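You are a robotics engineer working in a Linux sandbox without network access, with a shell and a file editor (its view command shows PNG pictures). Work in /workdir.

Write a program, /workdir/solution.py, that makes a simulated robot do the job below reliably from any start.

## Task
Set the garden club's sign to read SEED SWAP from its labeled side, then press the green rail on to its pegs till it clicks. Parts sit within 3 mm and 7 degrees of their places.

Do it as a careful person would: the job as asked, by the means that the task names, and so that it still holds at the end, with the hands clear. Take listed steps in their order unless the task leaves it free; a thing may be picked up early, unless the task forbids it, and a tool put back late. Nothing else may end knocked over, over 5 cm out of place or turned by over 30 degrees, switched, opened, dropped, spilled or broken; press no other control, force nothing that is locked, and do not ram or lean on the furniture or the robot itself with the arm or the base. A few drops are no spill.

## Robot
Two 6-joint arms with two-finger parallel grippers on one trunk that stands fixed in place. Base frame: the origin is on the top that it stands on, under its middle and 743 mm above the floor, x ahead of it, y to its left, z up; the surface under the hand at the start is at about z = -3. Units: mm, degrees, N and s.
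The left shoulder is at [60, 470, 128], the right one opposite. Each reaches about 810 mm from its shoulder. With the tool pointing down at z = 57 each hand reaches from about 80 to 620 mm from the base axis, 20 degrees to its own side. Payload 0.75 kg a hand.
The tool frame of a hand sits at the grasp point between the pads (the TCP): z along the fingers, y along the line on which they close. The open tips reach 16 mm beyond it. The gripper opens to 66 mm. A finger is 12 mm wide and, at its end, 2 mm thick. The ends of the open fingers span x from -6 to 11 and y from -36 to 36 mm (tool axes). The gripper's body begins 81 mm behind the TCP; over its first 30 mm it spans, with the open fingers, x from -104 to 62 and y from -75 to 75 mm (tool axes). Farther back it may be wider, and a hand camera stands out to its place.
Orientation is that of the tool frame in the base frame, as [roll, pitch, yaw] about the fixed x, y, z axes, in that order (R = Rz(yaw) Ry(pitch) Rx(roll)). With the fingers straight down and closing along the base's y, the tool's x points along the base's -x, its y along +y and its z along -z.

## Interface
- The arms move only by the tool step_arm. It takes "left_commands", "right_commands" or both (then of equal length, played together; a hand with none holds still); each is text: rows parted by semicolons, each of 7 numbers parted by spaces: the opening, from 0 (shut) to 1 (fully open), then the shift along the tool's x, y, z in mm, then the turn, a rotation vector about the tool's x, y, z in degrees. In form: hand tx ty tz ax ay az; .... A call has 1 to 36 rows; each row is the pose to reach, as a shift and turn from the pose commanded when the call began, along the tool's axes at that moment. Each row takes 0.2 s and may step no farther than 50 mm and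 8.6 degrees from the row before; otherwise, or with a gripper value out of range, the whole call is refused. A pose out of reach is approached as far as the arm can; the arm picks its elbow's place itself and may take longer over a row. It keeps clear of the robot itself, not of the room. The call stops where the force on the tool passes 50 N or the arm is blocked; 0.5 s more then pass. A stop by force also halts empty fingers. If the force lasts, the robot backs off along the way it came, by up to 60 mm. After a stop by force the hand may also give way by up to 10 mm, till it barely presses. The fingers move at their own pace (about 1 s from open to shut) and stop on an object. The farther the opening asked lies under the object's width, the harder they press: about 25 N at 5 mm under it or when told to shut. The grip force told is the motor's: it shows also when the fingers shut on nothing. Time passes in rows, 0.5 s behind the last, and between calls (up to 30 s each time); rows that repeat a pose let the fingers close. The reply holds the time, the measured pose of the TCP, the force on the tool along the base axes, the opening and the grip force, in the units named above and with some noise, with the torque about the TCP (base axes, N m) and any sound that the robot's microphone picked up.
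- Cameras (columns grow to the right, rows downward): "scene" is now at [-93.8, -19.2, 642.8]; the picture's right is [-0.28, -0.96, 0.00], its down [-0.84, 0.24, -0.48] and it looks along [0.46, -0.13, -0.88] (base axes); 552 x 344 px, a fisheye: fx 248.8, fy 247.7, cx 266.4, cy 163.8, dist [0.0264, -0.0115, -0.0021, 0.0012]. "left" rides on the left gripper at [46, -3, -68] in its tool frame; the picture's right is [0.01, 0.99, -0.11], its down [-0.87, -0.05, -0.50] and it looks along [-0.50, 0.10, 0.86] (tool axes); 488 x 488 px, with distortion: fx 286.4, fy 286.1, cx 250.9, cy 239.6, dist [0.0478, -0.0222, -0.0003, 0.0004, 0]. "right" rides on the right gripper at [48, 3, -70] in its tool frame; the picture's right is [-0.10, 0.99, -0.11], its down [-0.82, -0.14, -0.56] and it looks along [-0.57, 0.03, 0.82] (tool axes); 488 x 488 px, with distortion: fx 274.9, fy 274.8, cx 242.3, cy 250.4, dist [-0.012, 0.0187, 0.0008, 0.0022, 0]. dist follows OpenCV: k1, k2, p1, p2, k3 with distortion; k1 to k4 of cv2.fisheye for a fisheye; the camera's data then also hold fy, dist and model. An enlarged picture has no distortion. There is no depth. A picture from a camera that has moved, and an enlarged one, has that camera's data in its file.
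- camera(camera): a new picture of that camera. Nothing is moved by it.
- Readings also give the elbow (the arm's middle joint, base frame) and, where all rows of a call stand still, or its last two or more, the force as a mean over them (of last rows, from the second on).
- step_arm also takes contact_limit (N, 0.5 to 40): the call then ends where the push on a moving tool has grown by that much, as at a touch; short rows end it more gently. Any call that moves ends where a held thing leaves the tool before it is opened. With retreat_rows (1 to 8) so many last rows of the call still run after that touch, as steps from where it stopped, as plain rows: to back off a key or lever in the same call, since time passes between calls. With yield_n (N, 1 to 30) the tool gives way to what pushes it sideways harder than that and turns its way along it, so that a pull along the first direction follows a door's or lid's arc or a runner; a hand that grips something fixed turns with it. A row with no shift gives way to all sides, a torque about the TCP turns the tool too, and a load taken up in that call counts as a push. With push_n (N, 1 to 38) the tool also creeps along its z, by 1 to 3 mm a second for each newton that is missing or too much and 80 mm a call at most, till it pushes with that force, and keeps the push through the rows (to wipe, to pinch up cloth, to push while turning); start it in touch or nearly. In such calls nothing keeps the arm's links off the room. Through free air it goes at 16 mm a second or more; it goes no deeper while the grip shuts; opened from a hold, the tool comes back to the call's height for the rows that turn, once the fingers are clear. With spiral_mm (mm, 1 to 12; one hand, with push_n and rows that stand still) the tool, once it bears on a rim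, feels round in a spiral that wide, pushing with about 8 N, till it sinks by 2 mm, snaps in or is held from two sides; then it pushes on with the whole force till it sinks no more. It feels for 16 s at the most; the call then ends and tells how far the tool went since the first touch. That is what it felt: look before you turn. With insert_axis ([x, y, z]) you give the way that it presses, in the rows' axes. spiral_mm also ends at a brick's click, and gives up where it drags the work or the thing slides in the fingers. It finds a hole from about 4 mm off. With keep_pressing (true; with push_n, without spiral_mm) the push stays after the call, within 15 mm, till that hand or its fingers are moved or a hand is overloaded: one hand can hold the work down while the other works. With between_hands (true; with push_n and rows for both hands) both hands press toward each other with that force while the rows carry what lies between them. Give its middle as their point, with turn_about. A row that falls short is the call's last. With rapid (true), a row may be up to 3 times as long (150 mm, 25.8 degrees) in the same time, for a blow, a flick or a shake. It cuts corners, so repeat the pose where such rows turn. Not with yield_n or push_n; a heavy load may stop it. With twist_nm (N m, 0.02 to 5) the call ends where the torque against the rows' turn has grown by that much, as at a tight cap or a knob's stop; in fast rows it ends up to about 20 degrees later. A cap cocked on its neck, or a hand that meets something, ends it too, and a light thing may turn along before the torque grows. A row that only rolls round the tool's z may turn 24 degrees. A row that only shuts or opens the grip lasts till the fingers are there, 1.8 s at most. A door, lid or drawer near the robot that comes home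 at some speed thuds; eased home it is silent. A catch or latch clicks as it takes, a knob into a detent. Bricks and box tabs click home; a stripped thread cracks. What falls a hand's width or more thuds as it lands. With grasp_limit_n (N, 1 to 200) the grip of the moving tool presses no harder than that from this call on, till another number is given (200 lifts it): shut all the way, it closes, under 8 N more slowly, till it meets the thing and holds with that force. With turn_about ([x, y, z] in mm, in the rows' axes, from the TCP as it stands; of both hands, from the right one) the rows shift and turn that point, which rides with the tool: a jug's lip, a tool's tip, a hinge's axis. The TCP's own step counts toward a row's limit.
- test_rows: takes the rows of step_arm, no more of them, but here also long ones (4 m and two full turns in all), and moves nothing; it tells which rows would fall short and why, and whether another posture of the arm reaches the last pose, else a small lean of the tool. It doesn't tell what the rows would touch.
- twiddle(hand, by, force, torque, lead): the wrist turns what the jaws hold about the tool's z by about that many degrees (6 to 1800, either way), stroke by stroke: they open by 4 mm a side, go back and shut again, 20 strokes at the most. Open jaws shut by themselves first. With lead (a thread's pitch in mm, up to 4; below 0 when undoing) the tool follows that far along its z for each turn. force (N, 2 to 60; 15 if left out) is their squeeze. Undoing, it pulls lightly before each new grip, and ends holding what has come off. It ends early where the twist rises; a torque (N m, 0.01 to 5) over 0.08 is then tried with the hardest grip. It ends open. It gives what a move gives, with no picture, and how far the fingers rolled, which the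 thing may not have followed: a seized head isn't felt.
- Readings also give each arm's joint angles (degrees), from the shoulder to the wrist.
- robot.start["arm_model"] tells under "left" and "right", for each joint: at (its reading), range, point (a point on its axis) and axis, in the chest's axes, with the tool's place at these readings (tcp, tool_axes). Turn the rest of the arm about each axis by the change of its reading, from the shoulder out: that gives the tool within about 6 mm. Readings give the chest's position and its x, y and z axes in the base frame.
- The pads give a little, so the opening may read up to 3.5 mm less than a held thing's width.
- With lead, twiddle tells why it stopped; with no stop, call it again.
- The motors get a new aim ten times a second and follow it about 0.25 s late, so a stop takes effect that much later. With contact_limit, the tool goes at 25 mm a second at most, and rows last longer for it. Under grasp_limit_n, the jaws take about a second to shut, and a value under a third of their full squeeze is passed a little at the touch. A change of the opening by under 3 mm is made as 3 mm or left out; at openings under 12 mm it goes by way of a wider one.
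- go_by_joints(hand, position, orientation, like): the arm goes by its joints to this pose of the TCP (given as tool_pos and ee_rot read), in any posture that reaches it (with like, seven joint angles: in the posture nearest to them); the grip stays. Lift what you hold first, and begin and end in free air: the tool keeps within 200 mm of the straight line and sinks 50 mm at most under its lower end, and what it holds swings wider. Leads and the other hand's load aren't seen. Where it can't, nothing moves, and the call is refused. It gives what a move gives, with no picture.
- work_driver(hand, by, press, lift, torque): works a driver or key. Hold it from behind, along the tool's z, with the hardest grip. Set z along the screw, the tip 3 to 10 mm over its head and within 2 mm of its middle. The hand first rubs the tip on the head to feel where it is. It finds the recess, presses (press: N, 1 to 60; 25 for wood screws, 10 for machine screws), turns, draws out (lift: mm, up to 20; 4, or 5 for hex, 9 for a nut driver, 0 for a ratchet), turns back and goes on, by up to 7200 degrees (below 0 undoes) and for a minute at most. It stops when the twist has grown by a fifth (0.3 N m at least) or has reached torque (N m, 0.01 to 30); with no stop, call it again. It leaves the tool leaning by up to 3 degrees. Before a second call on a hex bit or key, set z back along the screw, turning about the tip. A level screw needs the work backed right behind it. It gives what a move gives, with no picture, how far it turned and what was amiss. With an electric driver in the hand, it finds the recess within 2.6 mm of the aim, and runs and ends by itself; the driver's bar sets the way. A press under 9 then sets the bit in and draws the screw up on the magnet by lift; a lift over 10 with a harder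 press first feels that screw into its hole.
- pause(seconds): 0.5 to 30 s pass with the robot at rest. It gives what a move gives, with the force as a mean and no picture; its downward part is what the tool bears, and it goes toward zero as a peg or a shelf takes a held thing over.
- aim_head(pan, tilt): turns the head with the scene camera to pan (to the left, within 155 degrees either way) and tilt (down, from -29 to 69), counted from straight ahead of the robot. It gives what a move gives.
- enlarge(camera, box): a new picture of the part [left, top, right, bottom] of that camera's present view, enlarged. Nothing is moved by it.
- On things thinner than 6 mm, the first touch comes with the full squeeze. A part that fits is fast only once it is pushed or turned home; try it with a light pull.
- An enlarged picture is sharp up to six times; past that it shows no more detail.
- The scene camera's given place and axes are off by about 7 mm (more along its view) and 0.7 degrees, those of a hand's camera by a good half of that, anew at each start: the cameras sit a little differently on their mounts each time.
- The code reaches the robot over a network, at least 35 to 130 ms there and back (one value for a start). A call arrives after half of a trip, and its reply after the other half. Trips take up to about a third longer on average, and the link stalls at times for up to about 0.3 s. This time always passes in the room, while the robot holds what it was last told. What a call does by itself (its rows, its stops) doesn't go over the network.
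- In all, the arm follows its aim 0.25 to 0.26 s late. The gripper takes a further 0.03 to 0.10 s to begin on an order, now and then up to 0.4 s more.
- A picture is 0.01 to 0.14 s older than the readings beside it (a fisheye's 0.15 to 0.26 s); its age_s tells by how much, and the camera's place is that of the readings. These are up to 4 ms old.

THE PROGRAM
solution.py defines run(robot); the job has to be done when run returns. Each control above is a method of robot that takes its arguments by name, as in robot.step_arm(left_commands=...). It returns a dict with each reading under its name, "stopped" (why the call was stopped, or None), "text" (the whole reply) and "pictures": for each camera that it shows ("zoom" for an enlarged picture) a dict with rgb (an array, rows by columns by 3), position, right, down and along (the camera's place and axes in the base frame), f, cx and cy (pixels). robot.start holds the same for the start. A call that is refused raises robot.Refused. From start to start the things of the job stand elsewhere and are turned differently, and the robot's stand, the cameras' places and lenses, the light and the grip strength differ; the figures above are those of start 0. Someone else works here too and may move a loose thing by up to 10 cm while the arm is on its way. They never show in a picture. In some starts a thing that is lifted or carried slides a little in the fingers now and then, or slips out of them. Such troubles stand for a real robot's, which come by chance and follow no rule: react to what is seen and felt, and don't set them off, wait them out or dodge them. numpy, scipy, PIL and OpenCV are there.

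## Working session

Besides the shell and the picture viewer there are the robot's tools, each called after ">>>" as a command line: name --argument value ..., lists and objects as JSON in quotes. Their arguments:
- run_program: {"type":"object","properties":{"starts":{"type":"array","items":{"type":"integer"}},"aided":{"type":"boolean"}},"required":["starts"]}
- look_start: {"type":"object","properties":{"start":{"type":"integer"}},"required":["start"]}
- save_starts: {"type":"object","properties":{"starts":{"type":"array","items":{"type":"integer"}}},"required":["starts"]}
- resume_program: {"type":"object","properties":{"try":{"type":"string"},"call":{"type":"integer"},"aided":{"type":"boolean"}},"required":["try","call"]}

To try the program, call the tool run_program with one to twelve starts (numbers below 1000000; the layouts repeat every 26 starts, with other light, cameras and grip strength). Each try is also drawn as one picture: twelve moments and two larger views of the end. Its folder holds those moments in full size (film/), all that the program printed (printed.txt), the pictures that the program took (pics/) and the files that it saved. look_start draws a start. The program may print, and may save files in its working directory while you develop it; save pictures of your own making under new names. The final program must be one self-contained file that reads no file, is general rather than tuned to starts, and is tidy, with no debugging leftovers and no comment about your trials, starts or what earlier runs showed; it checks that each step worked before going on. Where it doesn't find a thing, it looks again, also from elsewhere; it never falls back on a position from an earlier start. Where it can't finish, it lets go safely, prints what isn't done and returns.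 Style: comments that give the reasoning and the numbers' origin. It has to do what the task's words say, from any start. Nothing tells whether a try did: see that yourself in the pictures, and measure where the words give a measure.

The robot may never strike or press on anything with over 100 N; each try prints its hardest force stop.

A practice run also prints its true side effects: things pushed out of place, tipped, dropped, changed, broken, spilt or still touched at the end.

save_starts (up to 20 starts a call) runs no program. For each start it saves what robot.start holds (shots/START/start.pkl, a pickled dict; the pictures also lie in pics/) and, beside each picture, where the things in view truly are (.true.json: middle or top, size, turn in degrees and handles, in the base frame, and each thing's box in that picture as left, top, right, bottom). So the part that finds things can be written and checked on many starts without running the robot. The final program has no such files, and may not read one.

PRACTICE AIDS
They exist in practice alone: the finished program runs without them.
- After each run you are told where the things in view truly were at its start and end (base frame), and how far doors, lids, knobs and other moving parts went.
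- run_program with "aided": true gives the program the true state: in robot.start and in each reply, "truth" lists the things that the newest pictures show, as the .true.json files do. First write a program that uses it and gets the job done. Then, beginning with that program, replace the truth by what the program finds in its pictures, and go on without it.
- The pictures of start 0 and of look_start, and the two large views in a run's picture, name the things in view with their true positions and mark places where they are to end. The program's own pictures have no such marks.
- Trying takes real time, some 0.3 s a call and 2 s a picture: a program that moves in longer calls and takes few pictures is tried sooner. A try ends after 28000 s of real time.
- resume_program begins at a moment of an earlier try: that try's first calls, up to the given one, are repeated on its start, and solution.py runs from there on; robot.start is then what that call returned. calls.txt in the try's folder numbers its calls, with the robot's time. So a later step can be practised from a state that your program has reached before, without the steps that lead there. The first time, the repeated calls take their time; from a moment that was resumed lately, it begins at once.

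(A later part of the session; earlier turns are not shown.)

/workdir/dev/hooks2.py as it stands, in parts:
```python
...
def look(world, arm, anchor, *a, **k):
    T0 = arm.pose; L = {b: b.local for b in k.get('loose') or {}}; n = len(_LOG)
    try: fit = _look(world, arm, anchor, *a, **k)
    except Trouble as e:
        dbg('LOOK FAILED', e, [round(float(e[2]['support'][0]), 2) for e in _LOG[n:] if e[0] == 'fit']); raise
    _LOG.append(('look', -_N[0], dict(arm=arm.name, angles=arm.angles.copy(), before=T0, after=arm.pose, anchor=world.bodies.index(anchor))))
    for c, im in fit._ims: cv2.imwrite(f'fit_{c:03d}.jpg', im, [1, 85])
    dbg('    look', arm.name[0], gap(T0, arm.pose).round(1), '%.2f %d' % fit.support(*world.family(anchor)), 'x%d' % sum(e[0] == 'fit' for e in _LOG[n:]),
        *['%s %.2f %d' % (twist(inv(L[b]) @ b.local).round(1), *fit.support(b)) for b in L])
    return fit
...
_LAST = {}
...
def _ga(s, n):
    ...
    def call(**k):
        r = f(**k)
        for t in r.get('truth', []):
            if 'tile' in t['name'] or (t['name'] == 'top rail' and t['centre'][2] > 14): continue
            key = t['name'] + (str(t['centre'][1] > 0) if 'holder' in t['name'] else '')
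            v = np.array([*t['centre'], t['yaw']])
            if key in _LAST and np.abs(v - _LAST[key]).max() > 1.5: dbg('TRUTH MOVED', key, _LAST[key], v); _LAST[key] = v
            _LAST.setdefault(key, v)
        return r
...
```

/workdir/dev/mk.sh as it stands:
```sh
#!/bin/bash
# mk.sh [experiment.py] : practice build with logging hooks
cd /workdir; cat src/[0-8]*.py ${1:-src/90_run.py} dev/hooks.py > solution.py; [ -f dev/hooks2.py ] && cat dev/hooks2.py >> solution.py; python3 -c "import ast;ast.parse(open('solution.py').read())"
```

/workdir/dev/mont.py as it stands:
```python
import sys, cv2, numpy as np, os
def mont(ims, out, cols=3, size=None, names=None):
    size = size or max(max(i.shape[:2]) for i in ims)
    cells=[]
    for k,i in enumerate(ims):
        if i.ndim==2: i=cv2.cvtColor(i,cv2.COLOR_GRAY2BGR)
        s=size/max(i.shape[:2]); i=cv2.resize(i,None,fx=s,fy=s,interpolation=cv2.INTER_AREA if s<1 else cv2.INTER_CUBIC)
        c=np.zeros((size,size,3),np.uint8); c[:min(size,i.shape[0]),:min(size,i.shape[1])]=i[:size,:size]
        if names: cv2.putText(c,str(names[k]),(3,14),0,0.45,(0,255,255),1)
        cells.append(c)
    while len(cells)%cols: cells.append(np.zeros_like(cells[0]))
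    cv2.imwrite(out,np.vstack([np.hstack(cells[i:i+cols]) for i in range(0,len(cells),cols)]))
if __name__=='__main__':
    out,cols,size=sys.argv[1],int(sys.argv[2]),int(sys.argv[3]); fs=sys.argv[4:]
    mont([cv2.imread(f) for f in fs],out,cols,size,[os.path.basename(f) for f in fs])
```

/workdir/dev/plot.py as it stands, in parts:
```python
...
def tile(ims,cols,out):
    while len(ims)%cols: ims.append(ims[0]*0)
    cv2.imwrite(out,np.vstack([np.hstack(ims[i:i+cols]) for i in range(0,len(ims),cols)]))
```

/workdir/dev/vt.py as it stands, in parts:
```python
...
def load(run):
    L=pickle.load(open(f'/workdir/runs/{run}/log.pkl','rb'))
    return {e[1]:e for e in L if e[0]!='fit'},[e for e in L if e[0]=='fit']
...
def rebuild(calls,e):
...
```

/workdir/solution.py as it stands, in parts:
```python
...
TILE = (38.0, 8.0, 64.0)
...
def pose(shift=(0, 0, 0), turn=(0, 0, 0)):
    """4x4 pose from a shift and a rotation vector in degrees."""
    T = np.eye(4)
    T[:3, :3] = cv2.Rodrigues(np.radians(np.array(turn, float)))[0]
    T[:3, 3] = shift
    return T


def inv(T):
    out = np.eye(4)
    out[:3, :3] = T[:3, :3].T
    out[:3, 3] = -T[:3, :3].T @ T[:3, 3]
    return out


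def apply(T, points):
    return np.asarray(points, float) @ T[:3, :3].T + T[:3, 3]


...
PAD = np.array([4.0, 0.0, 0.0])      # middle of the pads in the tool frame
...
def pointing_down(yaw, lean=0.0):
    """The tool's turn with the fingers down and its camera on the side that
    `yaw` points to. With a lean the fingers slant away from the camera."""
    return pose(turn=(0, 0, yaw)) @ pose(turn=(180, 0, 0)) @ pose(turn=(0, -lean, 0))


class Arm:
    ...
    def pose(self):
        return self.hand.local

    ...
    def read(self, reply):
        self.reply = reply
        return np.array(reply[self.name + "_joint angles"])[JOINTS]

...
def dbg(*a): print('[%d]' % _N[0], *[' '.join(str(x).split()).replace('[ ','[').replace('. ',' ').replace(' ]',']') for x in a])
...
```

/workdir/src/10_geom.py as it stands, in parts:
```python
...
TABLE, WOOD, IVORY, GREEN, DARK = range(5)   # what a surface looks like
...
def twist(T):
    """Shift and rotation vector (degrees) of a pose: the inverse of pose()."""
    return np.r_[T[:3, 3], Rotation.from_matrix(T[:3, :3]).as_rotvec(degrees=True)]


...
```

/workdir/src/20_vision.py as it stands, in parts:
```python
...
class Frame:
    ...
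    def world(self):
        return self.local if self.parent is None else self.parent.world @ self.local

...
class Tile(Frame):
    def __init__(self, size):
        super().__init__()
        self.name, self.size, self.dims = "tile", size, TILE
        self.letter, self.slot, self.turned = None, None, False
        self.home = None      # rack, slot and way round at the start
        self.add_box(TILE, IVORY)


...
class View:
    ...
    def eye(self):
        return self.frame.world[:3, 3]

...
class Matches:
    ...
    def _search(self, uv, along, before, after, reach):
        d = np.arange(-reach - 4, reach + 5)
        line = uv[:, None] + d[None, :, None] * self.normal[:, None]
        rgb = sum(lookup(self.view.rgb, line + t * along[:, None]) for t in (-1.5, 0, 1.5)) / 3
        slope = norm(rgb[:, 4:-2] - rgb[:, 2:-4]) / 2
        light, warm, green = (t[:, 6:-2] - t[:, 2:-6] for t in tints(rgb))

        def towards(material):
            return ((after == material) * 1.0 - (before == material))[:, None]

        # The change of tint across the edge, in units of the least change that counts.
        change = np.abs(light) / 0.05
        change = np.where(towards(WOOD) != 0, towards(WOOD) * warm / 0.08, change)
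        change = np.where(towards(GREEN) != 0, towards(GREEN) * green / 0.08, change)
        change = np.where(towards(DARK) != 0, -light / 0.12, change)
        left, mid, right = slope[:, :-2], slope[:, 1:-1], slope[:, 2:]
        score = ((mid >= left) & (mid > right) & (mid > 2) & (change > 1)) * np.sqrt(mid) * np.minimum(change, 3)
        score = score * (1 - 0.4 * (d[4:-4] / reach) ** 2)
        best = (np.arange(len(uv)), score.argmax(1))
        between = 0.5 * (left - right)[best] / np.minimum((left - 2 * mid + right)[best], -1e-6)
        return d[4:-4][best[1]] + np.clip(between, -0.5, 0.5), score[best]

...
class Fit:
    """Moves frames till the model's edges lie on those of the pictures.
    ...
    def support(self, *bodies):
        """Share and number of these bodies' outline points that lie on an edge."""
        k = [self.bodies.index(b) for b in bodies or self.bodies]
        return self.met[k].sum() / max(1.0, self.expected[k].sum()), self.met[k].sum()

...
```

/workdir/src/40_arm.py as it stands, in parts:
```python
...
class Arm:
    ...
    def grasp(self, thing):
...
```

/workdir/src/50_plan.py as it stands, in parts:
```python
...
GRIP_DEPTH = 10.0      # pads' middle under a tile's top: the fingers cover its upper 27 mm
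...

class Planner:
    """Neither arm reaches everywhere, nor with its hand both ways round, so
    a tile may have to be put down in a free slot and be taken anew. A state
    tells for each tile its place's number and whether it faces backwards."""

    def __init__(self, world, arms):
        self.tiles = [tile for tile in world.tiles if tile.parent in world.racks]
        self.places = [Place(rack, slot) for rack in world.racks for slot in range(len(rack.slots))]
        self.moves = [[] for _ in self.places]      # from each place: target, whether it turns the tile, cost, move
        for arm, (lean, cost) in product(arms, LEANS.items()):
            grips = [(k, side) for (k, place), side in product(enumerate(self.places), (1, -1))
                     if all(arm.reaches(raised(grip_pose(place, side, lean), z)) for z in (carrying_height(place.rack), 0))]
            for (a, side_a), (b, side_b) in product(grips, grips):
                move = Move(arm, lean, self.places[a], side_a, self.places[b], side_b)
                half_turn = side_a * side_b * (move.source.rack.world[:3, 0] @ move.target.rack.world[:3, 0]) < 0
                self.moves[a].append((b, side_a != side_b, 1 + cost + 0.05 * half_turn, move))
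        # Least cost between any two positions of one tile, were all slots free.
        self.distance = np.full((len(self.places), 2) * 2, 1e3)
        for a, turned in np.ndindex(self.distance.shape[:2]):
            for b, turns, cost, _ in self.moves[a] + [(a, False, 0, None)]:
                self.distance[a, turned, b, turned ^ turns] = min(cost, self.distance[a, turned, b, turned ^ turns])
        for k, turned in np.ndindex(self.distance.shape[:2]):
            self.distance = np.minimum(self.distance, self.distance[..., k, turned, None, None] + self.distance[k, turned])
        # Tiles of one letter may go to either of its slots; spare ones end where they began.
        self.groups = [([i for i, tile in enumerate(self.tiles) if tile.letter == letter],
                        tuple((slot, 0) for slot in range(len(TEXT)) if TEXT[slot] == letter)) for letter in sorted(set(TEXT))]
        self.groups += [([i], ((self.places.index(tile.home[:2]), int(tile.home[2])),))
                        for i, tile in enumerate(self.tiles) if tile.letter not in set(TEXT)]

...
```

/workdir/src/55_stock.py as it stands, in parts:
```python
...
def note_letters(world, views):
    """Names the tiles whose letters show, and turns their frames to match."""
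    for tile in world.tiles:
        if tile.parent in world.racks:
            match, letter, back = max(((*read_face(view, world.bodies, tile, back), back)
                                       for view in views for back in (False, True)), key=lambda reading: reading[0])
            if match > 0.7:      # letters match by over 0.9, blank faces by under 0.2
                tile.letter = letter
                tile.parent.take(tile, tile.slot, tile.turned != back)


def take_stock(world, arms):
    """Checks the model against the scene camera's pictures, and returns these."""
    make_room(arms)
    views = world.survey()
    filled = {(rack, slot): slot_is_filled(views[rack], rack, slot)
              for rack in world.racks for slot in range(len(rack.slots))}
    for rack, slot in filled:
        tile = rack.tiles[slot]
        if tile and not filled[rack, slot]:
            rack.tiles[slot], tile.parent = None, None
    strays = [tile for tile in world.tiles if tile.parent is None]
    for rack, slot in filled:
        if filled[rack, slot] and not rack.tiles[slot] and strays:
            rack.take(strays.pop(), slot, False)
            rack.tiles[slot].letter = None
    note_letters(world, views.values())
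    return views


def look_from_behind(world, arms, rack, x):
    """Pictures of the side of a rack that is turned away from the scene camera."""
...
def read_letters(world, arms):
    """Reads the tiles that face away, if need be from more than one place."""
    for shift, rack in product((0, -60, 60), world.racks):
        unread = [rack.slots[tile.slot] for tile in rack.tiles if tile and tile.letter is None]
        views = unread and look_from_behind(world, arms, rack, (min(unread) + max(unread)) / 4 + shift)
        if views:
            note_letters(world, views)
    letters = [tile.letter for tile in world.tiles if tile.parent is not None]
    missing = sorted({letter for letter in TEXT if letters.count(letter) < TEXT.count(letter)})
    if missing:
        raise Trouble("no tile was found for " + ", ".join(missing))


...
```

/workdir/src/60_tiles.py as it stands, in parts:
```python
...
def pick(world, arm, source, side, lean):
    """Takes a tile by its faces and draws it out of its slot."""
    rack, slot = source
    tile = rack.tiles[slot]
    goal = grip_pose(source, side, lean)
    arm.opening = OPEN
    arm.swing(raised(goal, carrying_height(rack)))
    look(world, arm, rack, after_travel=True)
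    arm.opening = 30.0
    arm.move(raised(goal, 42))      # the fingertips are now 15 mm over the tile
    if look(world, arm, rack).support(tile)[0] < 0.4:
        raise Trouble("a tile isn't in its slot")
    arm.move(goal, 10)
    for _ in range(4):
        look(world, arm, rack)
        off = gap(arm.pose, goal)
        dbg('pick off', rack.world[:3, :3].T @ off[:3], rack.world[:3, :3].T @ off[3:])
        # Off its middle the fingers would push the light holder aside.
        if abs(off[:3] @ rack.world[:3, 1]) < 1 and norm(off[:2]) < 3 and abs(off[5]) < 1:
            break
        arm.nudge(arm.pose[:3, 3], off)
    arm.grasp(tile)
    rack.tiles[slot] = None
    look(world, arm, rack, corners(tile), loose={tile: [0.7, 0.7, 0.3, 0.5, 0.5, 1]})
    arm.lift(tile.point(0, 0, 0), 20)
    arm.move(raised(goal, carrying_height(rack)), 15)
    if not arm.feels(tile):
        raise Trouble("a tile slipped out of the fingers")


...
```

```bash
cd /workdir && python3 - <<'E'
p='src/20_vision.py'; s=open(p).read()
s=s.replace('''        self.home = None ''','''        self.read = False     # whether its letter was seen since it was last moved
        self.home = None ''')
open(p,'w').write(s)
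p='src/55_stock.py'; s=open(p).read()
s=s.replace("                tile.letter = letter\n","                tile.letter, tile.read = letter, True\n")
s=s.replace("            rack.tiles[slot], tile.parent = None, None\n","            rack.tiles[slot], tile.parent, tile.read = None, None, False\n")
s=s.replace("            rack.tiles[slot].letter = None\n","")
s=s.replace('''    for shift, rack in product((0, -60, 60), world.racks):
        unread = [rack.slots[tile.slot] for tile in rack.tiles if tile and tile.letter is None]
        views = unread and look_from_behind(world, arms, rack, (min(unread) + max(unread)) / 4 + shift)
        if views:
            note_letters(world, views)
''','''    for rack, shift in product(world.racks, (0, 30, -30, 60)):
        unread = [rack.slots[tile.slot] for tile in rack.tiles if tile and not tile.read]
        if unread:
            middle = np.sign(unread[0]) * 96 * rack.is_stand      # of a word, or of the holder
            note_letters(world, look_from_behind(world, arms, rack, middle + shift))
''')
s=s.replace('''    for tile in world.tiles:
        if tile.parent in world.racks:
            match''','''    for tile in world.tiles:
        if views and tile.parent in world.racks:
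            match''')
open(p,'w').write(s)
p='src/60_tiles.py'; s=open(p).read()
s=s.replace('''    arm.grasp(tile)
    rack.tiles[slot] = None
    look''','''    arm.grasp(tile)
    rack.tiles[slot], tile.read = None, False
    look''')
open(p,'w').write(s)
p='src/50_plan.py'; s=open(p).read()
s=s.replace('''class Planner:''','''def sees_foot(arm, lean):
    """Whether the hand's camera, as it sits, shows the slot's end ahead of a held tile."""
    end = apply(inv(pointing_down(0, lean) @ pose(-PAD) @ arm.eye.local), [TILE[0] / 2 + 5, 0, GRIP_DEPTH - TILE[2]])
    return end[1] / end[2] * arm.lens["f"] + arm.lens["cy"] > 5


class Planner:''')
s=s.replace('''            grips = [(k, side)''','''            cost += 0 if sees_foot(arm, lean) else 3
            grips = [(k, side)''')
open(p,'w').write(s)
p='dev/hooks2.py'; s=open(p).read()
s=s.replace("L = {b: b.local for b in k.get('loose') or {}}","L = {b: b.local for b in list(k.get('loose') or {}) + ([arm.held] if arm.held else [])}")
s=s.replace("            if 'tile' in t['name'] or","""            if 'tile' in t['name'] and t['tilt'] > 8 and _N[0] > _LAST.get('tilt', 0) + 30: _LAST['tilt'] = _N[0]; dbg('TRUTH TILTED', t['name'], t['centre'], t['tilt'])
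            if 'tile' in t['name'] or""").replace("> 1.5: dbg('TRUTH","> 4: dbg('TRUTH")
open(p,'w').write(s)
E
cat > dev/sum.sh <<'E'
#!/bin/bash
cd /workdir/runs
for r in $1_start*; do f=$r/printed.txt; echo "== $r moves $(grep -c '] MOVE' $f) low $(grep -c '] low' $f) missed $(grep -c MISSED $f) press $(grep -c '] press' $f)"; grep -E "CRASH|FAIL|STOP|>>|Trying|Not done|TRUTH|The sign|not seen" $f | cut -c1-${2:-170} | head -${3:-10}; done
E
chmod +x dev/sum.sh; dev/mk.sh; python3 -m pyflakes solution.py 2>&1 | head; nproc
```

```text
python3.13: No module named pyflakes
2
```

>>> run_program --starts '[1,3]' --aided true

```text
start 1: the program ran to its end; ended at 584 s after 468 calls; force stops 6, the hardest at 68 N; side effects: sign p1 is still touched; picture: runs/013_start1/film.png
truly, at the start (base frame, mm): sign stand middle [239.0, -270.0, 41.0], turned -86.0 degrees; letter p tile middle [348.0, -260.0, 35.0], turned 93.0 degrees; letter e tile middle [257.0, 109.0, 35.0], turned 95.0 degrees; letter s tile middle [356.0, -366.0, 35.0], turned 93.0 degrees; letter w tile middle [242.0, 267.0, 35.0], turned -85.0 degrees; letter d tile middle [262.0, 57.0, 35.0], turned -84.0 degrees; letter s tile middle [341.0, -155.0, 35.0], turned 94.0 degrees; letter a tile middle [352.0, -313.0, 35.0], turned 94.0 degrees; letter e tile middle [247.0, 215.0, 35.0], turned 96.0 degrees; top rail middle [478.0, -162.0, 6.0], turned 101.0 degrees; letter r tile middle [344.0, -208.0, 35.0], turned -86.0 degrees; letter b tile middle [252.0, 162.0, 35.0], turned -85.0 degrees; letter holder middle [252.0, 162.0, 7.0], turned -85.0 degrees; letter holder middle [348.0, -260.0, 7.0], turned -86.0 degrees
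truly, at the end (base frame, mm): sign stand middle [243.0, -339.0, 41.0], turned -86.0 degrees; letter p tile middle [333.0, -275.0, 109.0], turned 34.0 degrees; letter e tile middle [258.0, 107.0, 35.0], turned 96.0 degrees; letter s tile middle [372.0, -357.0, 35.0], turned 94.0 degrees; letter w tile middle [247.0, -408.0, 44.0], turned -86.0 degrees; letter d tile middle [241.0, -308.0, 43.0], turned -86.0 degrees; letter s tile middle [355.0, -146.0, 35.0], turned 94.0 degrees; letter a tile middle [251.0, -446.0, 46.0], turned -86.0 degrees; letter e tile middle [248.0, 212.0, 35.0], turned 97.0 degrees; top rail middle [478.0, -162.0, 6.0], turned 101.0 degrees; letter holder middle [362.0, -251.0, 7.0], turned -86.0 degrees; letter r tile middle [358.0, -199.0, 35.0], turned -86.0 degrees; letter b tile middle [253.0, 160.0, 35.0], turned -84.0 degrees; letter holder middle [253.0, 160.0, 7.0], turned -84.0 degrees
                                                                                                                                                                                                                                                                                                                                                                                                                                                                                                                                                                                                                                                                                                                                                                                                                                                                                                                                                                                                                                                                                                                                                                                                                                                                                                                                                                                                                                                                                                                    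                                                                                                                                                                                                                                                                                                                                                                                                                                                                                                                                                                                                                                                                                                                                                                                                                                                                                                                                                                                                                                                                              .

start 3: the program ran to its end; ended at 495 s after 463 calls; force stops 0; side effects: none; picture: runs/013_start3/film.png
truly, at the start (base frame, mm): sign stand middle [171.0, -80.0, 36.0], turned 78.0 degrees; letter p tile middle [328.0, 86.0, 30.0], turned -88.0 degrees; letter e tile middle [283.0, -222.0, 30.0], turned -94.0 degrees; letter s tile middle [271.0, -328.0, 30.0], turned 86.0 degrees; letter w tile middle [321.0, 247.0, 30.0], turned 92.0 degrees; letter d tile middle [323.0, 193.0, 30.0], turned 90.0 degrees; letter s tile middle [330.0, 32.0, 30.0], turned -90.0 degrees; letter a tile middle [295.0, -115.0, 30.0], turned 84.0 degrees; letter e tile middle [277.0, -275.0, 30.0], turned 82.0 degrees; top rail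 middle [398.0, -56.0, 0.0], turned 85.0 degrees; letter b tile middle [325.0, 140.0, 30.0], turned -88.0 degrees; letter holder middle [325.0, 140.0, 1.0], turned -88.0 degrees; letter r tile middle [289.0, -168.0, 30.0], turned -96.0 degrees; letter holder middle [283.0, -222.0, 1.0], turned -96.0 degrees
truly, at the end (base frame, mm): sign stand middle [171.0, -80.0, 36.0], turned 78.0 degrees; letter p tile middle [202.0, 70.0, 38.0], turned 78.0 degrees; letter e tile middle [147.0, -189.0, 38.0], turned 78.0 degrees; letter s tile middle [139.0, -229.0, 38.0], turned 78.0 degrees; letter w tile middle [186.0, -9.0, 38.0], turned 78.0 degrees; letter d tile middle [164.0, -111.0, 38.0], turned 78.0 degrees; letter s tile middle [177.0, -49.0, 38.0], turned 78.0 degrees; letter a tile middle [194.0, 30.0, 38.0], turned 78.0 degrees; letter e tile middle [155.0, -151.0, 38.0], turned 78.0 degrees; top rail middle [398.0, -56.0, 0.0], turned 85.0 degrees; letter holder middle [282.0, -223.0, 1.0], turned -97.0 degrees; letter r tile middle [288.0, -169.0, 30.0], turned -97.0 degrees; letter b tile middle [326.0, 141.0, 30.0], turned -88.0 degrees; letter holder middle [326.0, 141.0, 1.0], turned -88.0 degrees
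                                                                                                                                                                                                                                                                                                                                                                                                                                                                                                                                                                                                                                                                                                                                                                                                                                                                                                                                                                                                                                                                                                                                                                                                                                                                                                                                                                                                                                                                                                                                                                                                                                                                                                                                                                                                                                                                                                                                                                                                                                                                                                                                                                                                                                                                                                                                                                                                                                                                                                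                                                                                                  .
```

```bash
cd /workdir; dev/sum.sh 013 300
```

```text
== 013_start1 moves 5 low 62 missed 10 press 0
[217] TRUTH TILTED letter p tile [251.0, -423.0, 58.0] 13
[223] TRUTH MOVED sign stand [239 -270 41 -86.] [240 -283 41 -86.]
[226] TRUTH MOVED sign stand [240 -283 41 -86.] [241 -292 41 -86.]
[229] TRUTH MOVED sign stand [241 -292 41 -86.] [241 -298 41 -86.]
[232] TRUTH MOVED sign stand [241 -298 41 -86.] [241 -308 41 -86.]
[235] TRUTH MOVED sign stand [241 -308 41 -86.] [242 -315 41 -86.]
[238] TRUTH MOVED sign stand [242 -315 41 -86.] [242 -326 41 -86.]
[241] TRUTH MOVED sign stand [242 -326 41 -86.] [242 -331 41 -86.]
  [244] STOPPED stopped in row 4 (right hand): the force on the tool passed its limit at 60 N (the readings are from after the stop); the commanded pose is now the measured one
  [244] >> stops so far: 1, the hardest at 60 N
== 013_start3 moves 8 low 28 missed 3 press 0
Trying to set the tiles: the scene camera doesn't find the stand and the holder
Trying to set the tiles: the scene camera doesn't find the stand and the holder
Trying to set the tiles: the scene camera doesn't find the stand and the holder
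Trying to set the tiles: the scene camera doesn't find the stand and the holder
Trying to set the tiles: the scene camera doesn't find the stand and the holder
Trying to set the tiles: the scene camera doesn't find the stand and the holder
Not done: set the tiles, put the rail on, press the rail home
```

```bash
cd /workdir; grep -E "MOVE |low|sunk|MISSED|seated" runs/013_start1/printed.txt | head -62 | cut -c1-110;  sed -n '/^\[19[0-9]/,/^\[226/p' runs/013_start1/printed.txt | grep look | cut -c1-130; cd runs/013_start1; ls fit_2[012]*
```

```text
[19] MOVE right 12 2 4 > 0 3
[39] low [1.2 -1.52 7.86 -0.02 0.27 -0.22]
[42] low [1.36 -1.27 7.86 0.06 0.35 0.19]
[45] low [0.31 0.94 8.17 0.54 0.59 0.18]
[48] low [0.84 0.63 8.11 0.34 0.58 -0.09]
[51] sunk 6 [0.73 -0.41 -6.21 -0.91 -1.55 0.18] [-6.2 -4.2 -1.2]
[54] sunk 11 [0.52 0.02 -12.05 -1.43 -2.05 0.19] [2.1 2.7 -1.2]
[58] seated [0.37 0.04 0.41 -0.63 -0.25 0.42] 0.91
[59] MOVE left 0 2 0 > 2 4
[81] low [1.09 1.6 8.43 0.03 -0.26 -0.73]
[84] low [-1.12 -0.57 8.39 1.31 0.34 0.82]
[87] low [0.03 -0.18 8.5 2.05 -0.01 0.04]
[90] sunk 6 [-0.46 0.41 -4.65 -0.08 1.03 -0.02] [1.2 -2.2 -0.6]
[93] sunk 11 [-0.01 0.5 -10.06 -0.56 1.15 -0.27] [1.9 -2.5 -1.1]
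[97] seated [0.26 0.43 -1.38 -0.13 -0.7 0.22] 0.80
[98] MOVE right 12 2 4 > 0 5
[118] low [-0.06 -1.01 8.36 -0.08 0.28 -0.19]
[121] low [-0.44 1.1 8.42 0.18 0.56 -0.21]
[124] low [0.09 -0.64 8.55 -0.07 0.43 -0.06]
[127] sunk 6 [-0.26 -0.17 -6.59 -2.21 -1.16 0.13] [1.3 -0.7 1.2]
[130] sunk 11 [-0.07 -0.24 -10.71 -2.54 -1.51 0.13] [0.1 -1.4 3.9]
[134] seated [0.13 -0.07 0.33 -1.4 -0.11 0.24] 0.65
[135] MOVE right 0 1 3 > 0 6
[155] low [-1.23 -1.07 8.22 -0.09 0.12 -0.02]
[158] low [0.49 0.61 7.92 -0.1 0.42 0.2]
[161] sunk 6 [-0.02 2.47 0.42 -2.41 0.11 -0.02] [-10.5 -5.5 20]
[161] MISSED
[164] low [-0.2 2.72 6.32 -1.15 0.52 -0.17]
[167] low [0.29 0.93 6.22 -1.38 0.39 -0.09]
[170] low [0.13 -0.32 6.49 -1.64 0.32 -0.14]
[173] sunk 6 [0.5 -0.51 -6.97 -3.56 -0.79 -0] [-4.1 -1.9 0.4]
[176] sunk 11 [0.67 -0.71 -11.92 -4.29 -1.2 0.48] [0.4 2.2 -0.1]
[180] seated [-0.15 -0.35 -0.38 0.16 0.17 -0.14] 0.96
[181] MOVE right -12 1 2 > 0 7
[201] low [0.64 -0.28 7.69 0.11 0.14 -0.05]
[204] low [0.04 1.23 7.33 0.55 0.33 -0.04]
[207] low [0.44 -0.34 7.41 -0.01 0.29 0.35]
[210] sunk 6 [-3.46 0.12 -4.2 -1.95 5.56 0.24] [-2.1 -2.2 0.1]
[213] sunk 11 [-11.28 -0.14 -6.99 -2.92 11.33 0.17] [-4 -0.1 0.4]
[213] MISSED
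[216] low [-10.74 -0.84 4.54 -1.6 13.72 0.09]
[219] low [-12.54 0.47 9.6 0.07 12.24 -0]
[222] low [-11.31 0.07 5.55 0.45 1.72 0.37]
[225] low [-11.11 -0.3 6.4 -1.74 1.48 0.36]
[228] low [-11.13 -0.2 6.66 -3.67 1.57 0.41]
[231] low [-10.58 0.43 5.79 -0.29 0.58 0.28]
[234] low [-10.46 0.38 5.89 -2.08 0.59 0.04]
[237] low [-10.38 0.06 4.84 -4.03 1.11 0.46]
[240] low [-5.13 0.33 5.37 -0.85 -0.46 0.24]
[243] low [-22.68 0.19 9.56 -1.73 12.94 -0.08]
[261] low [-9.55 8.31 26.78 2.89 1.34 0.07]
[264] low [-10.14 9.6 24.29 3.34 2.32 -0.2]
[267] low [-10.37 10.37 22.95 3.53 2.55 -0.11]
[270] low [-10.11 11.16 22.14 3.69 2.64 -0.36]
[273] low [-8.04 10.56 22.45 4.11 2.47 -0.77]
[289] low [-0.07 1.3 5.25 -0.01 0.32 -0.08]
[292] low [-5 0.3 6.99 -0.4 5.8 0.07]
[295] low [-0.23 -0.84 6.36 -0.11 0.01 0.08]
[298] low [-0.58 -0.89 7.18 -0.07 -0.16 0.13]
[301] low [-0.36 -0.07 7.6 0.41 -0.24 0.03]
[304] sunk 6 [-0.53 0.29 -3.26 1.46 0.02 -0.46] [-3.2 -2.6 4.8]
[307] sunk 11 [-0.18 -0.32 -3.42 1.77 -0.32 -0.86] [-8.3 -2.2 11.2]
[190] look r [0.2 -1.3 -0 0.1 0.1 -0.1] 0.91 78 x3 [0.4 0 -0.1 0.3 -0.2 0.3] 0.99 33
[194] look r [-0.5 2.5 -0.1 0.2 -0.2 0.3] 0.95 75 x1 [0.2 0.1 -0 0.1 -0 0] 1.00 21
[196] look r [-0.6 0.1 0 0.1 0 -0] 0.97 63 x1 [-0 0.1 0 0.1 0 0] 1.00 18
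[198] look r [0 -0.2 -0 -0 -0 -0] 0.93 70 x1 [0 0.1 0 0.1 -0 0] 0.94 17
[201] look r [-0.1 0.2 -0.1 0.2 -0.3 0] 0.92 67 x1 [-0.1 -0.1 -0 -0.1 -0 -0.1] 0.70 23
[204] look r [-0.1 0.2 0.1 0 -0 0.1] 0.84 70 x3 [-0 0.1 0 0.1 0 0.1] 0.76 25
[207] look r [-0.1 -0.2 0 0.1 0 -0] 0.93 66 x1 [-0 -0.1 0 -0.1 -0 -0.1] 0.72 23
[210] look r [-0.9 0.1 -0.7 -0.1 0.1 0] 0.92 52 x23 [-4 0.1 1.4 -0.1 5.9 -0.1] 0.67 16
[213] look r [0.2 -0.1 0.1 0.1 -0.1 -0] 0.73 49 x19 [-8.1 0.1 3 0.1 6 -0] 0.53 13
[216] look r [-0.1 -0.2 0.1 0.1 0.1 -0.1] 0.81 73 x3 [0.5 -0 0.3 0 1.9 -0.1] 0.81 21
[219] look r [0.1 0.5 -0 0.1 0.1 0] 0.99 65 x61 [-11 0.1 3.3 0.1 11.7 -0] 0.70 19
[222] look r [-0.9 2.8 -0 0.5 -0 -0.1] 0.96 52 x61 [0 0 0 0 0 0.] 0.54 16
[225] look r [-0.5 9.6 -0.2 0 0 -0.1] 0.91 49 x62 [0 0 0 0 0 0.] 0.65 19
fit_200.jpg
fit_201.jpg
fit_203.jpg
fit_204.jpg
fit_206.jpg
fit_207.jpg
fit_209.jpg
fit_210.jpg
fit_212.jpg
fit_213.jpg
fit_215.jpg
fit_216.jpg
fit_218.jpg
fit_219.jpg
fit_221.jpg
fit_222.jpg
fit_224.jpg
fit_225.jpg
fit_227.jpg
fit_228.jpg
```

```bash
cd /workdir; grep -E "MOVE |low|sunk|MISSED|seated" runs/013_start3/printed.txt | cut -c1-90 | head -70; ls runs/013_start3/fit_3[0-3]* | tr '\n' ' ' | sed 's/runs.013_start3.//g'; tail -12 runs/013_start3/printed.txt | head -5
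```

```text
[24] MOVE left 0 1 3 > 0 7
[44] low [-0.66 0.4 8.64 -0.37 0.41 -0.15]
[47] low [1.53 0.01 8.69 -0.12 -0.99 0.26]
[50] low [-0.35 -0.84 8.65 -0.3 -0.34 -0.05]
[53] low [-1.44 0.18 8.63 -0.4 0.65 0.02]
[56] low [0.02 0.57 8.59 -0.26 0.29 -0.01]
[59] sunk 6 [0.09 0.37 -5.36 0.44 -0.66 -0] [-0.1 2.8 -2]
[62] sunk 11 [0.13 0.39 -9.93 0.68 -0.97 0.01] [-2.3 5.7 -4.1]
[66] seated [0.29 0.14 0.42 0.05 0.18 0.02] 0.75
[67] MOVE right 0 2 3 > 0 2
[87] low [0.26 -0.03 5.33 -0.35 0.53 0.09]
[90] sunk 6 [1.55 -0.2 -5.74 -0.56 1.08 0.27] [-0.5 -0.2 -2.3]
[93] sunk 11 [1.88 -0.2 -9.52 -0.58 1.14 0.26] [0 -2.8 1]
[97] seated [0.41 -0.08 -0.08 -0.41 -0.44 -0.17] 1.00
[98] MOVE right 0 2 2 > 0 1
[116] low [0.42 -0.55 6.64 -0.39 0.29 -0.08]
[119] sunk 6 [2.02 -0.61 -7.73 -0.38 1.52 0.65] [-2.9 -5.5 -2.5]
[122] sunk 11 [2.05 -0.63 -11.31 -0.3 1.85 0.85] [-3.6 -7.8 -2.6]
[126] seated [0.68 0.04 0.19 -0.82 -0.24 -0.11] 0.72
[127] MOVE right 0 2 0 > 0 6
[147] low [-0.43 -1.44 6.68 -0.31 -0.14 -0.9]
[150] low [-0.08 -0.64 6.26 -0.4 -0.21 -0.18]
[153] low [-0.3 0.05 5.89 -0.44 -0.13 -0.17]
[156] sunk 6 [-0.34 0.18 -4.2 -0.43 0.61 -0.27] [-1.6 -4.2 -1.5]
[159] sunk 11 [0.01 -0.16 -7.7 -0.54 0.71 -0.38] [-1.1 -3.8 -1.2]
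[163] seated [0.5 -0.21 -0.13 -0.19 0.23 -0.01] 0.96
[164] MOVE left 0 1 0 > 0 5
[184] low [0.82 -0.1 7.58 0.04 0.27 -0.18]
[187] low [0.57 -0.52 7.62 -0.05 0.2 0.33]
[190] sunk 6 [-1.06 -0.45 -0.89 0.23 0.64 0.44] [0.1 0.1 3.2]
[190] MISSED
[193] low [-0.86 -0.51 5.25 -0.06 0.5 0.41]
[196] low [-0.51 -0.05 4.94 -0.09 0.41 -0.28]
[199] sunk 6 [-0.25 0.12 -6.71 0.23 0.43 -0.19] [-1.1 1.3 -1]
[202] sunk 11 [-0.45 0.11 -11.44 0.31 0.28 -0.13] [1.6 -8.2 1.3]
[206] seated [-0.4 -0.03 0.62 0.05 0.75 -0.4] 0.99
[207] MOVE left 0 1 4 > 0 4
[225] low [0.27 -0.83 6.65 0.24 0.14 0.07]
[228] low [0.31 -0.84 6.63 0.15 0.08 0.27]
[231] low [-0.68 0.45 7.15 0.08 0.3 -0.26]
[234] sunk 6 [-2.14 -0.07 1.21 0.45 0.25 -0.31] [-3.6 14.1 -0.4]
[234] MISSED
[237] low [-2.83 -0.27 6.87 0.12 0.69 -0.49]
[240] low [-0.58 -0.89 6.59 0.6 0.17 0.02]
[243] low [-0.69 0.34 6.62 0.14 0.23 0.08]
[246] sunk 6 [-2.12 -0.35 1.3 0.46 0.07 0.14] [0 -0.3 2.6]
[246] MISSED
[249] low [-2.19 -0.34 3.41 0.5 0.08 0.17]
[252] low [-0.66 0.59 3.18 0.67 -0.29 -0.17]
[255] sunk 6 [-0.56 -0.08 -5.93 1.18 -0.07 -0.12] [-1.2 3.1 -1.2]
[258] sunk 11 [-0.13 -0.03 -7.85 1.45 -0.75 -0.13] [-1.4 5 0.4]
[262] seated [0.46 0.24 0.64 0.32 0.06 0.13] 0.95
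[263] MOVE right 0 2 4 > 0 0
[283] low [1.12 0.1 5.55 0.23 -0.1 0.67]
[286] low [0.79 -0.4 5.5 0.25 0.15 0.22]
[289] low [0.26 0.72 4.98 0.48 0.59 -0.23]
[292] low [-0.28 -0.19 5.08 0.47 0.68 -0.34]
[295] sunk 6 [0.11 0.28 -5.85 0.56 1.75 -0.13] [1.4 3.5 2.3]
[298] sunk 11 [-0.05 0.37 -10.54 0.71 2.48 0.03] [-1.4 -3.4 -0.4]
[302] seated [0.71 -0.1 -0.29 -0.03 -0.7 -0.35] 0.96
[303] MOVE left 22 1 1 > 0 3
[323] low [-2.97 -1.57 8.51 -0.14 2.5 -0.08]
[326] low [0.04 0.26 6.43 -0.14 -0.02 -0.09]
[329] sunk 6 [0.86 0.37 -8.39 0.03 -1.5 -0.19] [-1.1 5.5 -4.5]
[332] sunk 11 [1.45 -0.26 -9.8 -0.15 -2.97 -0.01] [2 -9.6 1.3]
[336] seated [0.7 -0.2 0.49 -0.03 0.38 0.18] 0.89
fit_301.jpg fit_302.jpg fit_307.jpg fit_309.jpg fit_311.jpg fit_313.jpg fit_314.jpg fit_318.jpg fit_320.jpg fit_322.jpg fit_323.jpg fit_325.jpg fit_326.jpg fit_328.jpg fit_329.jpg fit_331.jpg fit_332.jpg fit_335.jpg fit_336.jpg [332] look l [0.6 -0 -0.1 0 -0.1 0] 0.87 69 x2 [1.1 0.1 -0.9 0.1 -1.5 0.1] 0.80 15
[332] sunk 11 [1.45 -0.26 -9.8 -0.15 -2.97 -0.01] [2 -9.6 1.3]
[336] look l [-0.6 0.2 0.1 0.1 -0.1 -0] 0.86 140 x1 [0.7 -0.2 0.5 -0 0.4 0.2] 0.89 35
[336] seated [0.7 -0.2 0.49 -0.03 0.38 0.18] 0.89
Trying to set the tiles: the scene camera doesn't find the stand and the holder
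```

```bash
cd /workdir/runs/013_start1; python3 ../../dev/mont.py /workdir/tmp/a.png 3 480 fit_206.jpg fit_207.jpg fit_210.jpg fit_213.jpg ../013_start3/fit_326.jpg ../013_start3/fit_332.jpg; cd ../013_start3; ls fit_34*; python3 ../../dev/mont.py /workdir/tmp/b.png 2 700 $(ls fit_34* | head -5 | sed 2d)
```

```text
fit_340.jpg
fit_341.jpg
fit_342.jpg
fit_343.jpg
fit_344.jpg
fit_347.jpg
fit_348.jpg
fit_349.jpg
```

View /workdir/tmp/a.png

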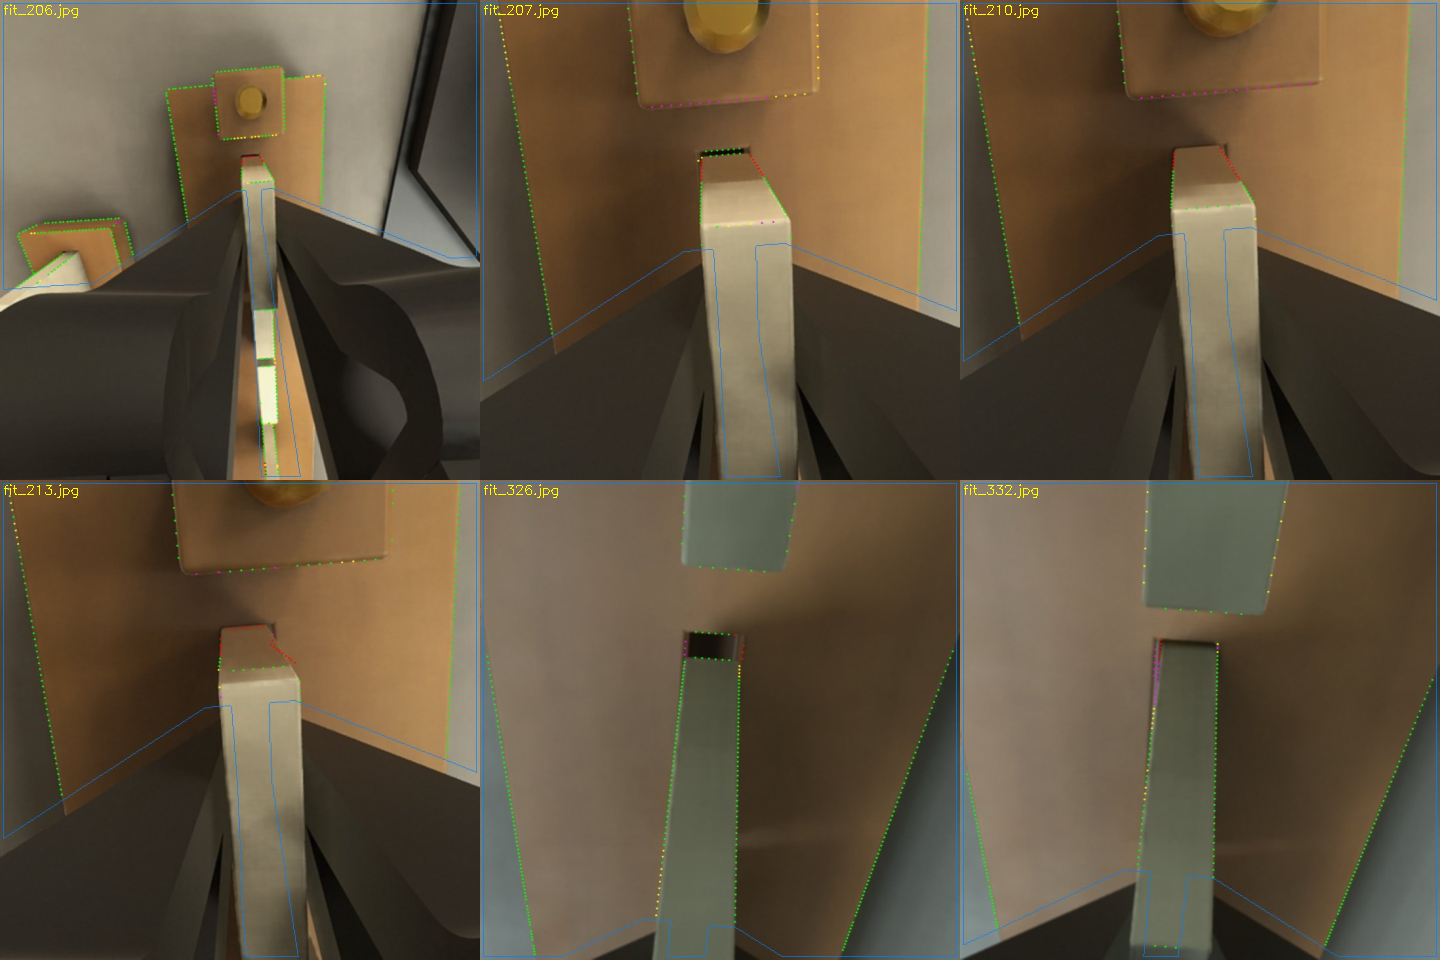

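View /workdir/tmp/b.png

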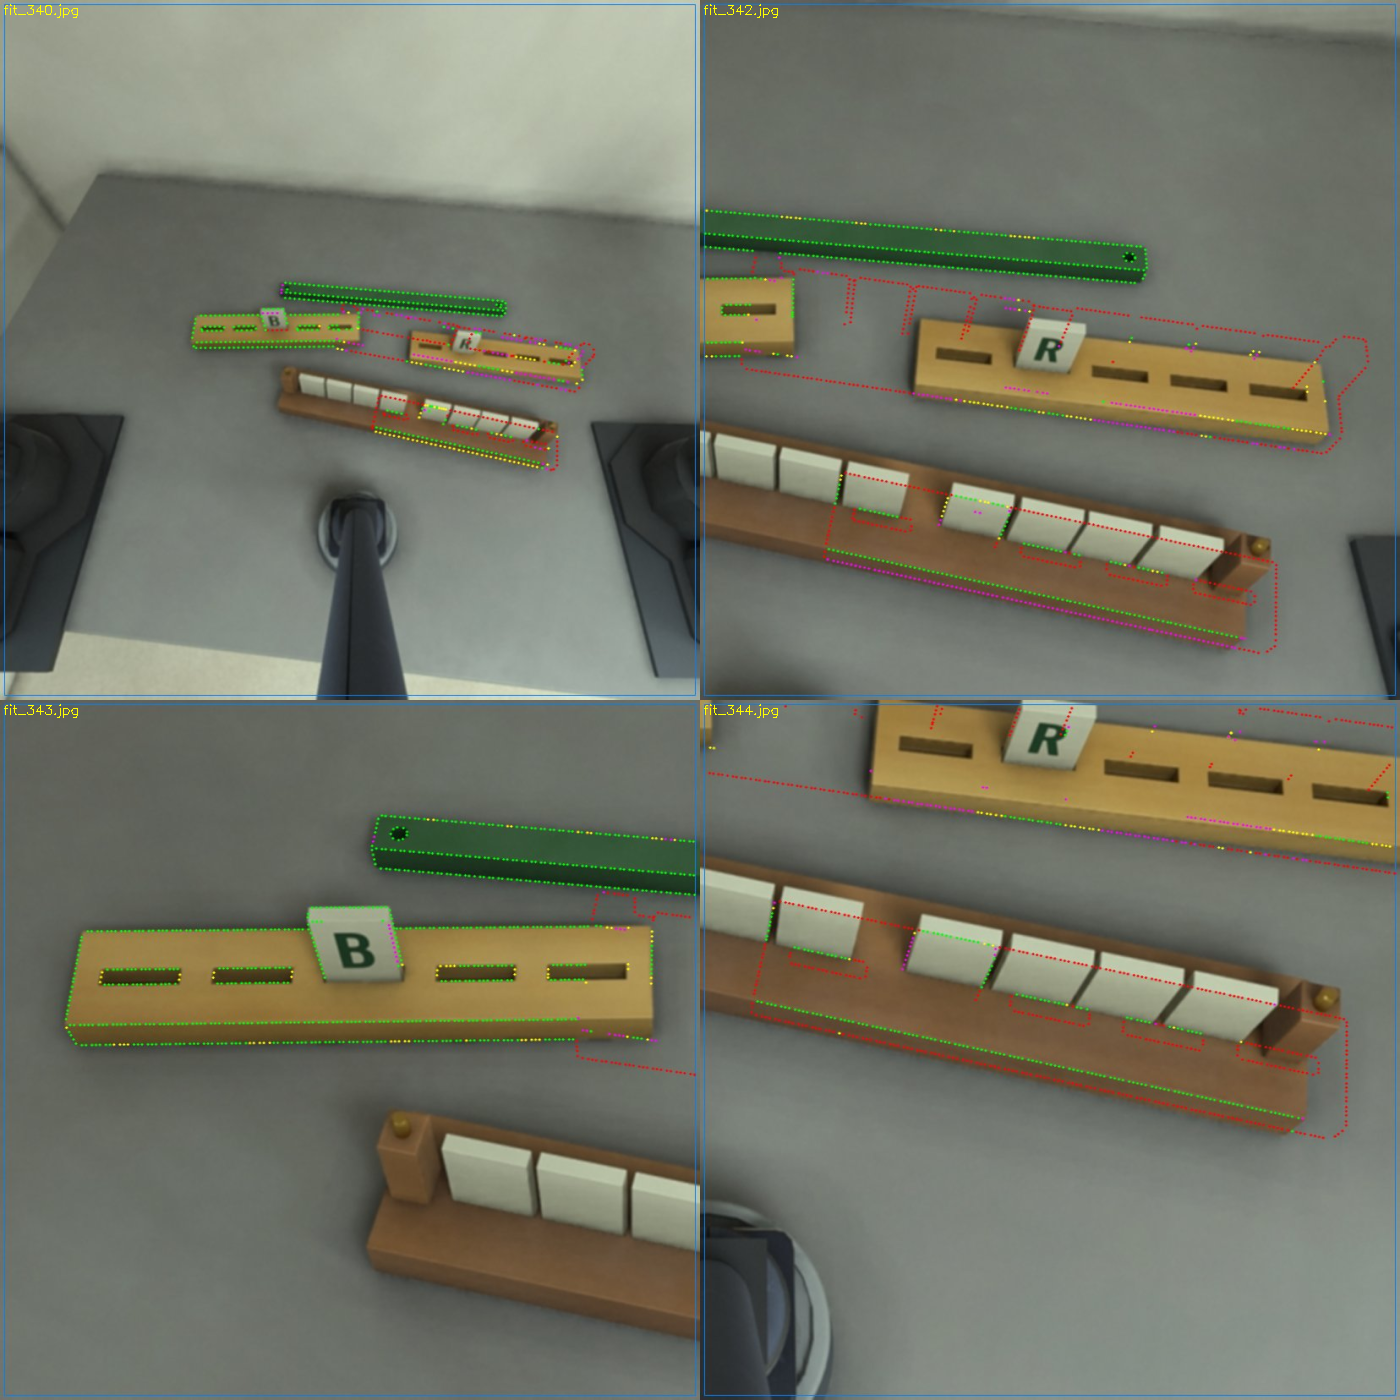

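```bash
cd /workdir && cat > dev/t16.py <<'E'
from vt import *
import sys
for run in sys.argv[1:]:
    run,hi=run.split(':'); calls,fits=load(run); seen={}; S=[]; M=[]
    for e in fits:
        if e[1]<=int(hi): seen.setdefault(e[1],e)
    for n,e in list(seen.items())[::-2]:
        views,B,free=rebuild(calls,e); held=[b for b in B if isinstance(b,Tile) and not isinstance(b.parent,Rack)]
        if not held: continue
        T=held[0].world; f=Fit(views,B,free); S.append((round(float(f.support(held[0])[0]),2),n)); M.append(twist(inv(T)@held[0].world))
    print(run,len(S),sorted(S)[:6],np.mean([s[0] for s in S]).round(2),np.abs(M).max(0))
E
cd dev; R="013_start1:210 013_start3:336 010_start2:312 010_start8:255 010_start4:90"; python3 t16.py $R; cd ..; python3 - <<'E'
p='src/20_vision.py'; s=open(p).read()
s=s.replace('''        change = np.where(towards(GREEN) != 0''','''        # Light from the wood can tint a tile like wood, so there a step in brightness counts too, but less.
        change = np.where(towards(WOOD) * towards(IVORY) != 0, np.maximum(change, np.minimum(np.abs(light) / 0.08, 1.2)), change)
        change = np.where(towards(GREEN) != 0''')
open(p,'w').write(s)
E
cd dev;  python3 t16.py $R; grep -h warmth ../runs/013_start[13]/printed.txt | awk '{a[$6]=a[$6]" "$5} END{for(k in a) print k, a[k]}' | cut -c1-400
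```

```text
013_start1 22 [(0.67, 210), (0.75, 204), (0.79, 34), (0.82, 118), (0.85, 39), (0.85, 45)] 0.91 [0.08 0.12 0.17 0.32 0.18 0.14]
013_start3 35 [(0.64, 53), (0.68, 59), (0.79, 329), (0.81, 47), (0.83, 286), (0.88, 107)] 0.94 [7.95 0.18 1.5  0.26 2.12 1.27]
010_start2 33 [(0.83, 81), (0.85, 294), (0.86, 69), (0.86, 98), (0.89, 75), (0.93, 170)] 0.97 [0.88 0.09 0.25 1.02 0.35 0.1 ]
010_start8 25 [(0.9, 218), (0.93, 40), (0.94, 144), (0.97, 28), (0.97, 114), (0.97, 150)] 0.99 [0.96 0.52 0.8  0.45 0.28 0.21]
010_start4 9 [(0.82, 28), (0.89, 82), (0.9, 40), (0.9, 88), (0.91, 70), (0.94, 46)] 0.93 [0.29 0.17 0.29 0.21 1.3  0.36]
013_start1 22 [(0.79, 34), (0.84, 210), (0.85, 39), (0.85, 45), (0.91, 118), (0.91, 124)] 0.96 [0.13 0.12 0.17 0.3  0.08 0.14]
013_start3 35 [(0.73, 323), (0.76, 53), (0.83, 286), (0.88, 329), (0.89, 47), (0.92, 78)] 0.96 [7.98 0.25 1.17 0.26 1.11 1.21]
010_start2 33 [(0.86, 69), (0.86, 75), (0.87, 294), (0.88, 98), (0.89, 81), (0.96, 110)] 0.98 [0.87 0.11 0.41 1.01 0.31 0.1 ]
010_start8 25 [(0.91, 218), (0.97, 150), (0.98, 68), (1.0, 28), (1.0, 34), (1.0, 40)] 0.99 [0.1  0.34 0.8  0.33 0.29 0.21]
010_start4 9 [(0.88, 82), (0.9, 88), (0.94, 46), (0.95, 52), (0.96, 28), (0.99, 70)] 0.96 [0.29 0.14 0.24 0.55 1.3  0.23]
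True  0.49 0.55 0.52 0.46 0.5 0.55 0.44 0.56 0.47 0.5 0.53 0.5 0.5 0.51 0.56 0.5 0.48 0.58 0.49 0.53 0.5 0.49 0.5 0.56 0.5 0.48 0.58 0.49 0.53 0.49 0.48 0.51 0.55 0.49 0.47 0.58 0.49 0.52 0.49 0.49 0.49 0.54 0.48 0.47 0.59 0.49 0.52 0.49 0.49 0.49 0.54 0.48 0.47 0.57 0.49 0.39 0.41 0.48 0.41 0.37 0.36 0.49 0.44 0.4 0.4
False  0.02 0.01 -0.02 -0.01 -0.02 0.03 0.01 0.0 0.01 0.01 -0.01 -0.01 -0.01 -0.01 -0.01 0.04 -0.0 0.02 0.0 -0.01 -0.0 -0.01 -0.01 0.0 0.04 0.0 0.01 -0.0 -0.01 -0.01 -0.01 -0.01 -0.0 0.04 -0.0 0.02 0.01 -0.0 -0.01 -0.01 -0.01 0.0 0.03 0.0 0.02 0.01 -0.01 -0.01 -0.01 -0.01 0.0 0.04 -0.01 -0.02 -0.05 -0.08 0.0 0.0 -0.02 -0.03 -0.05
```

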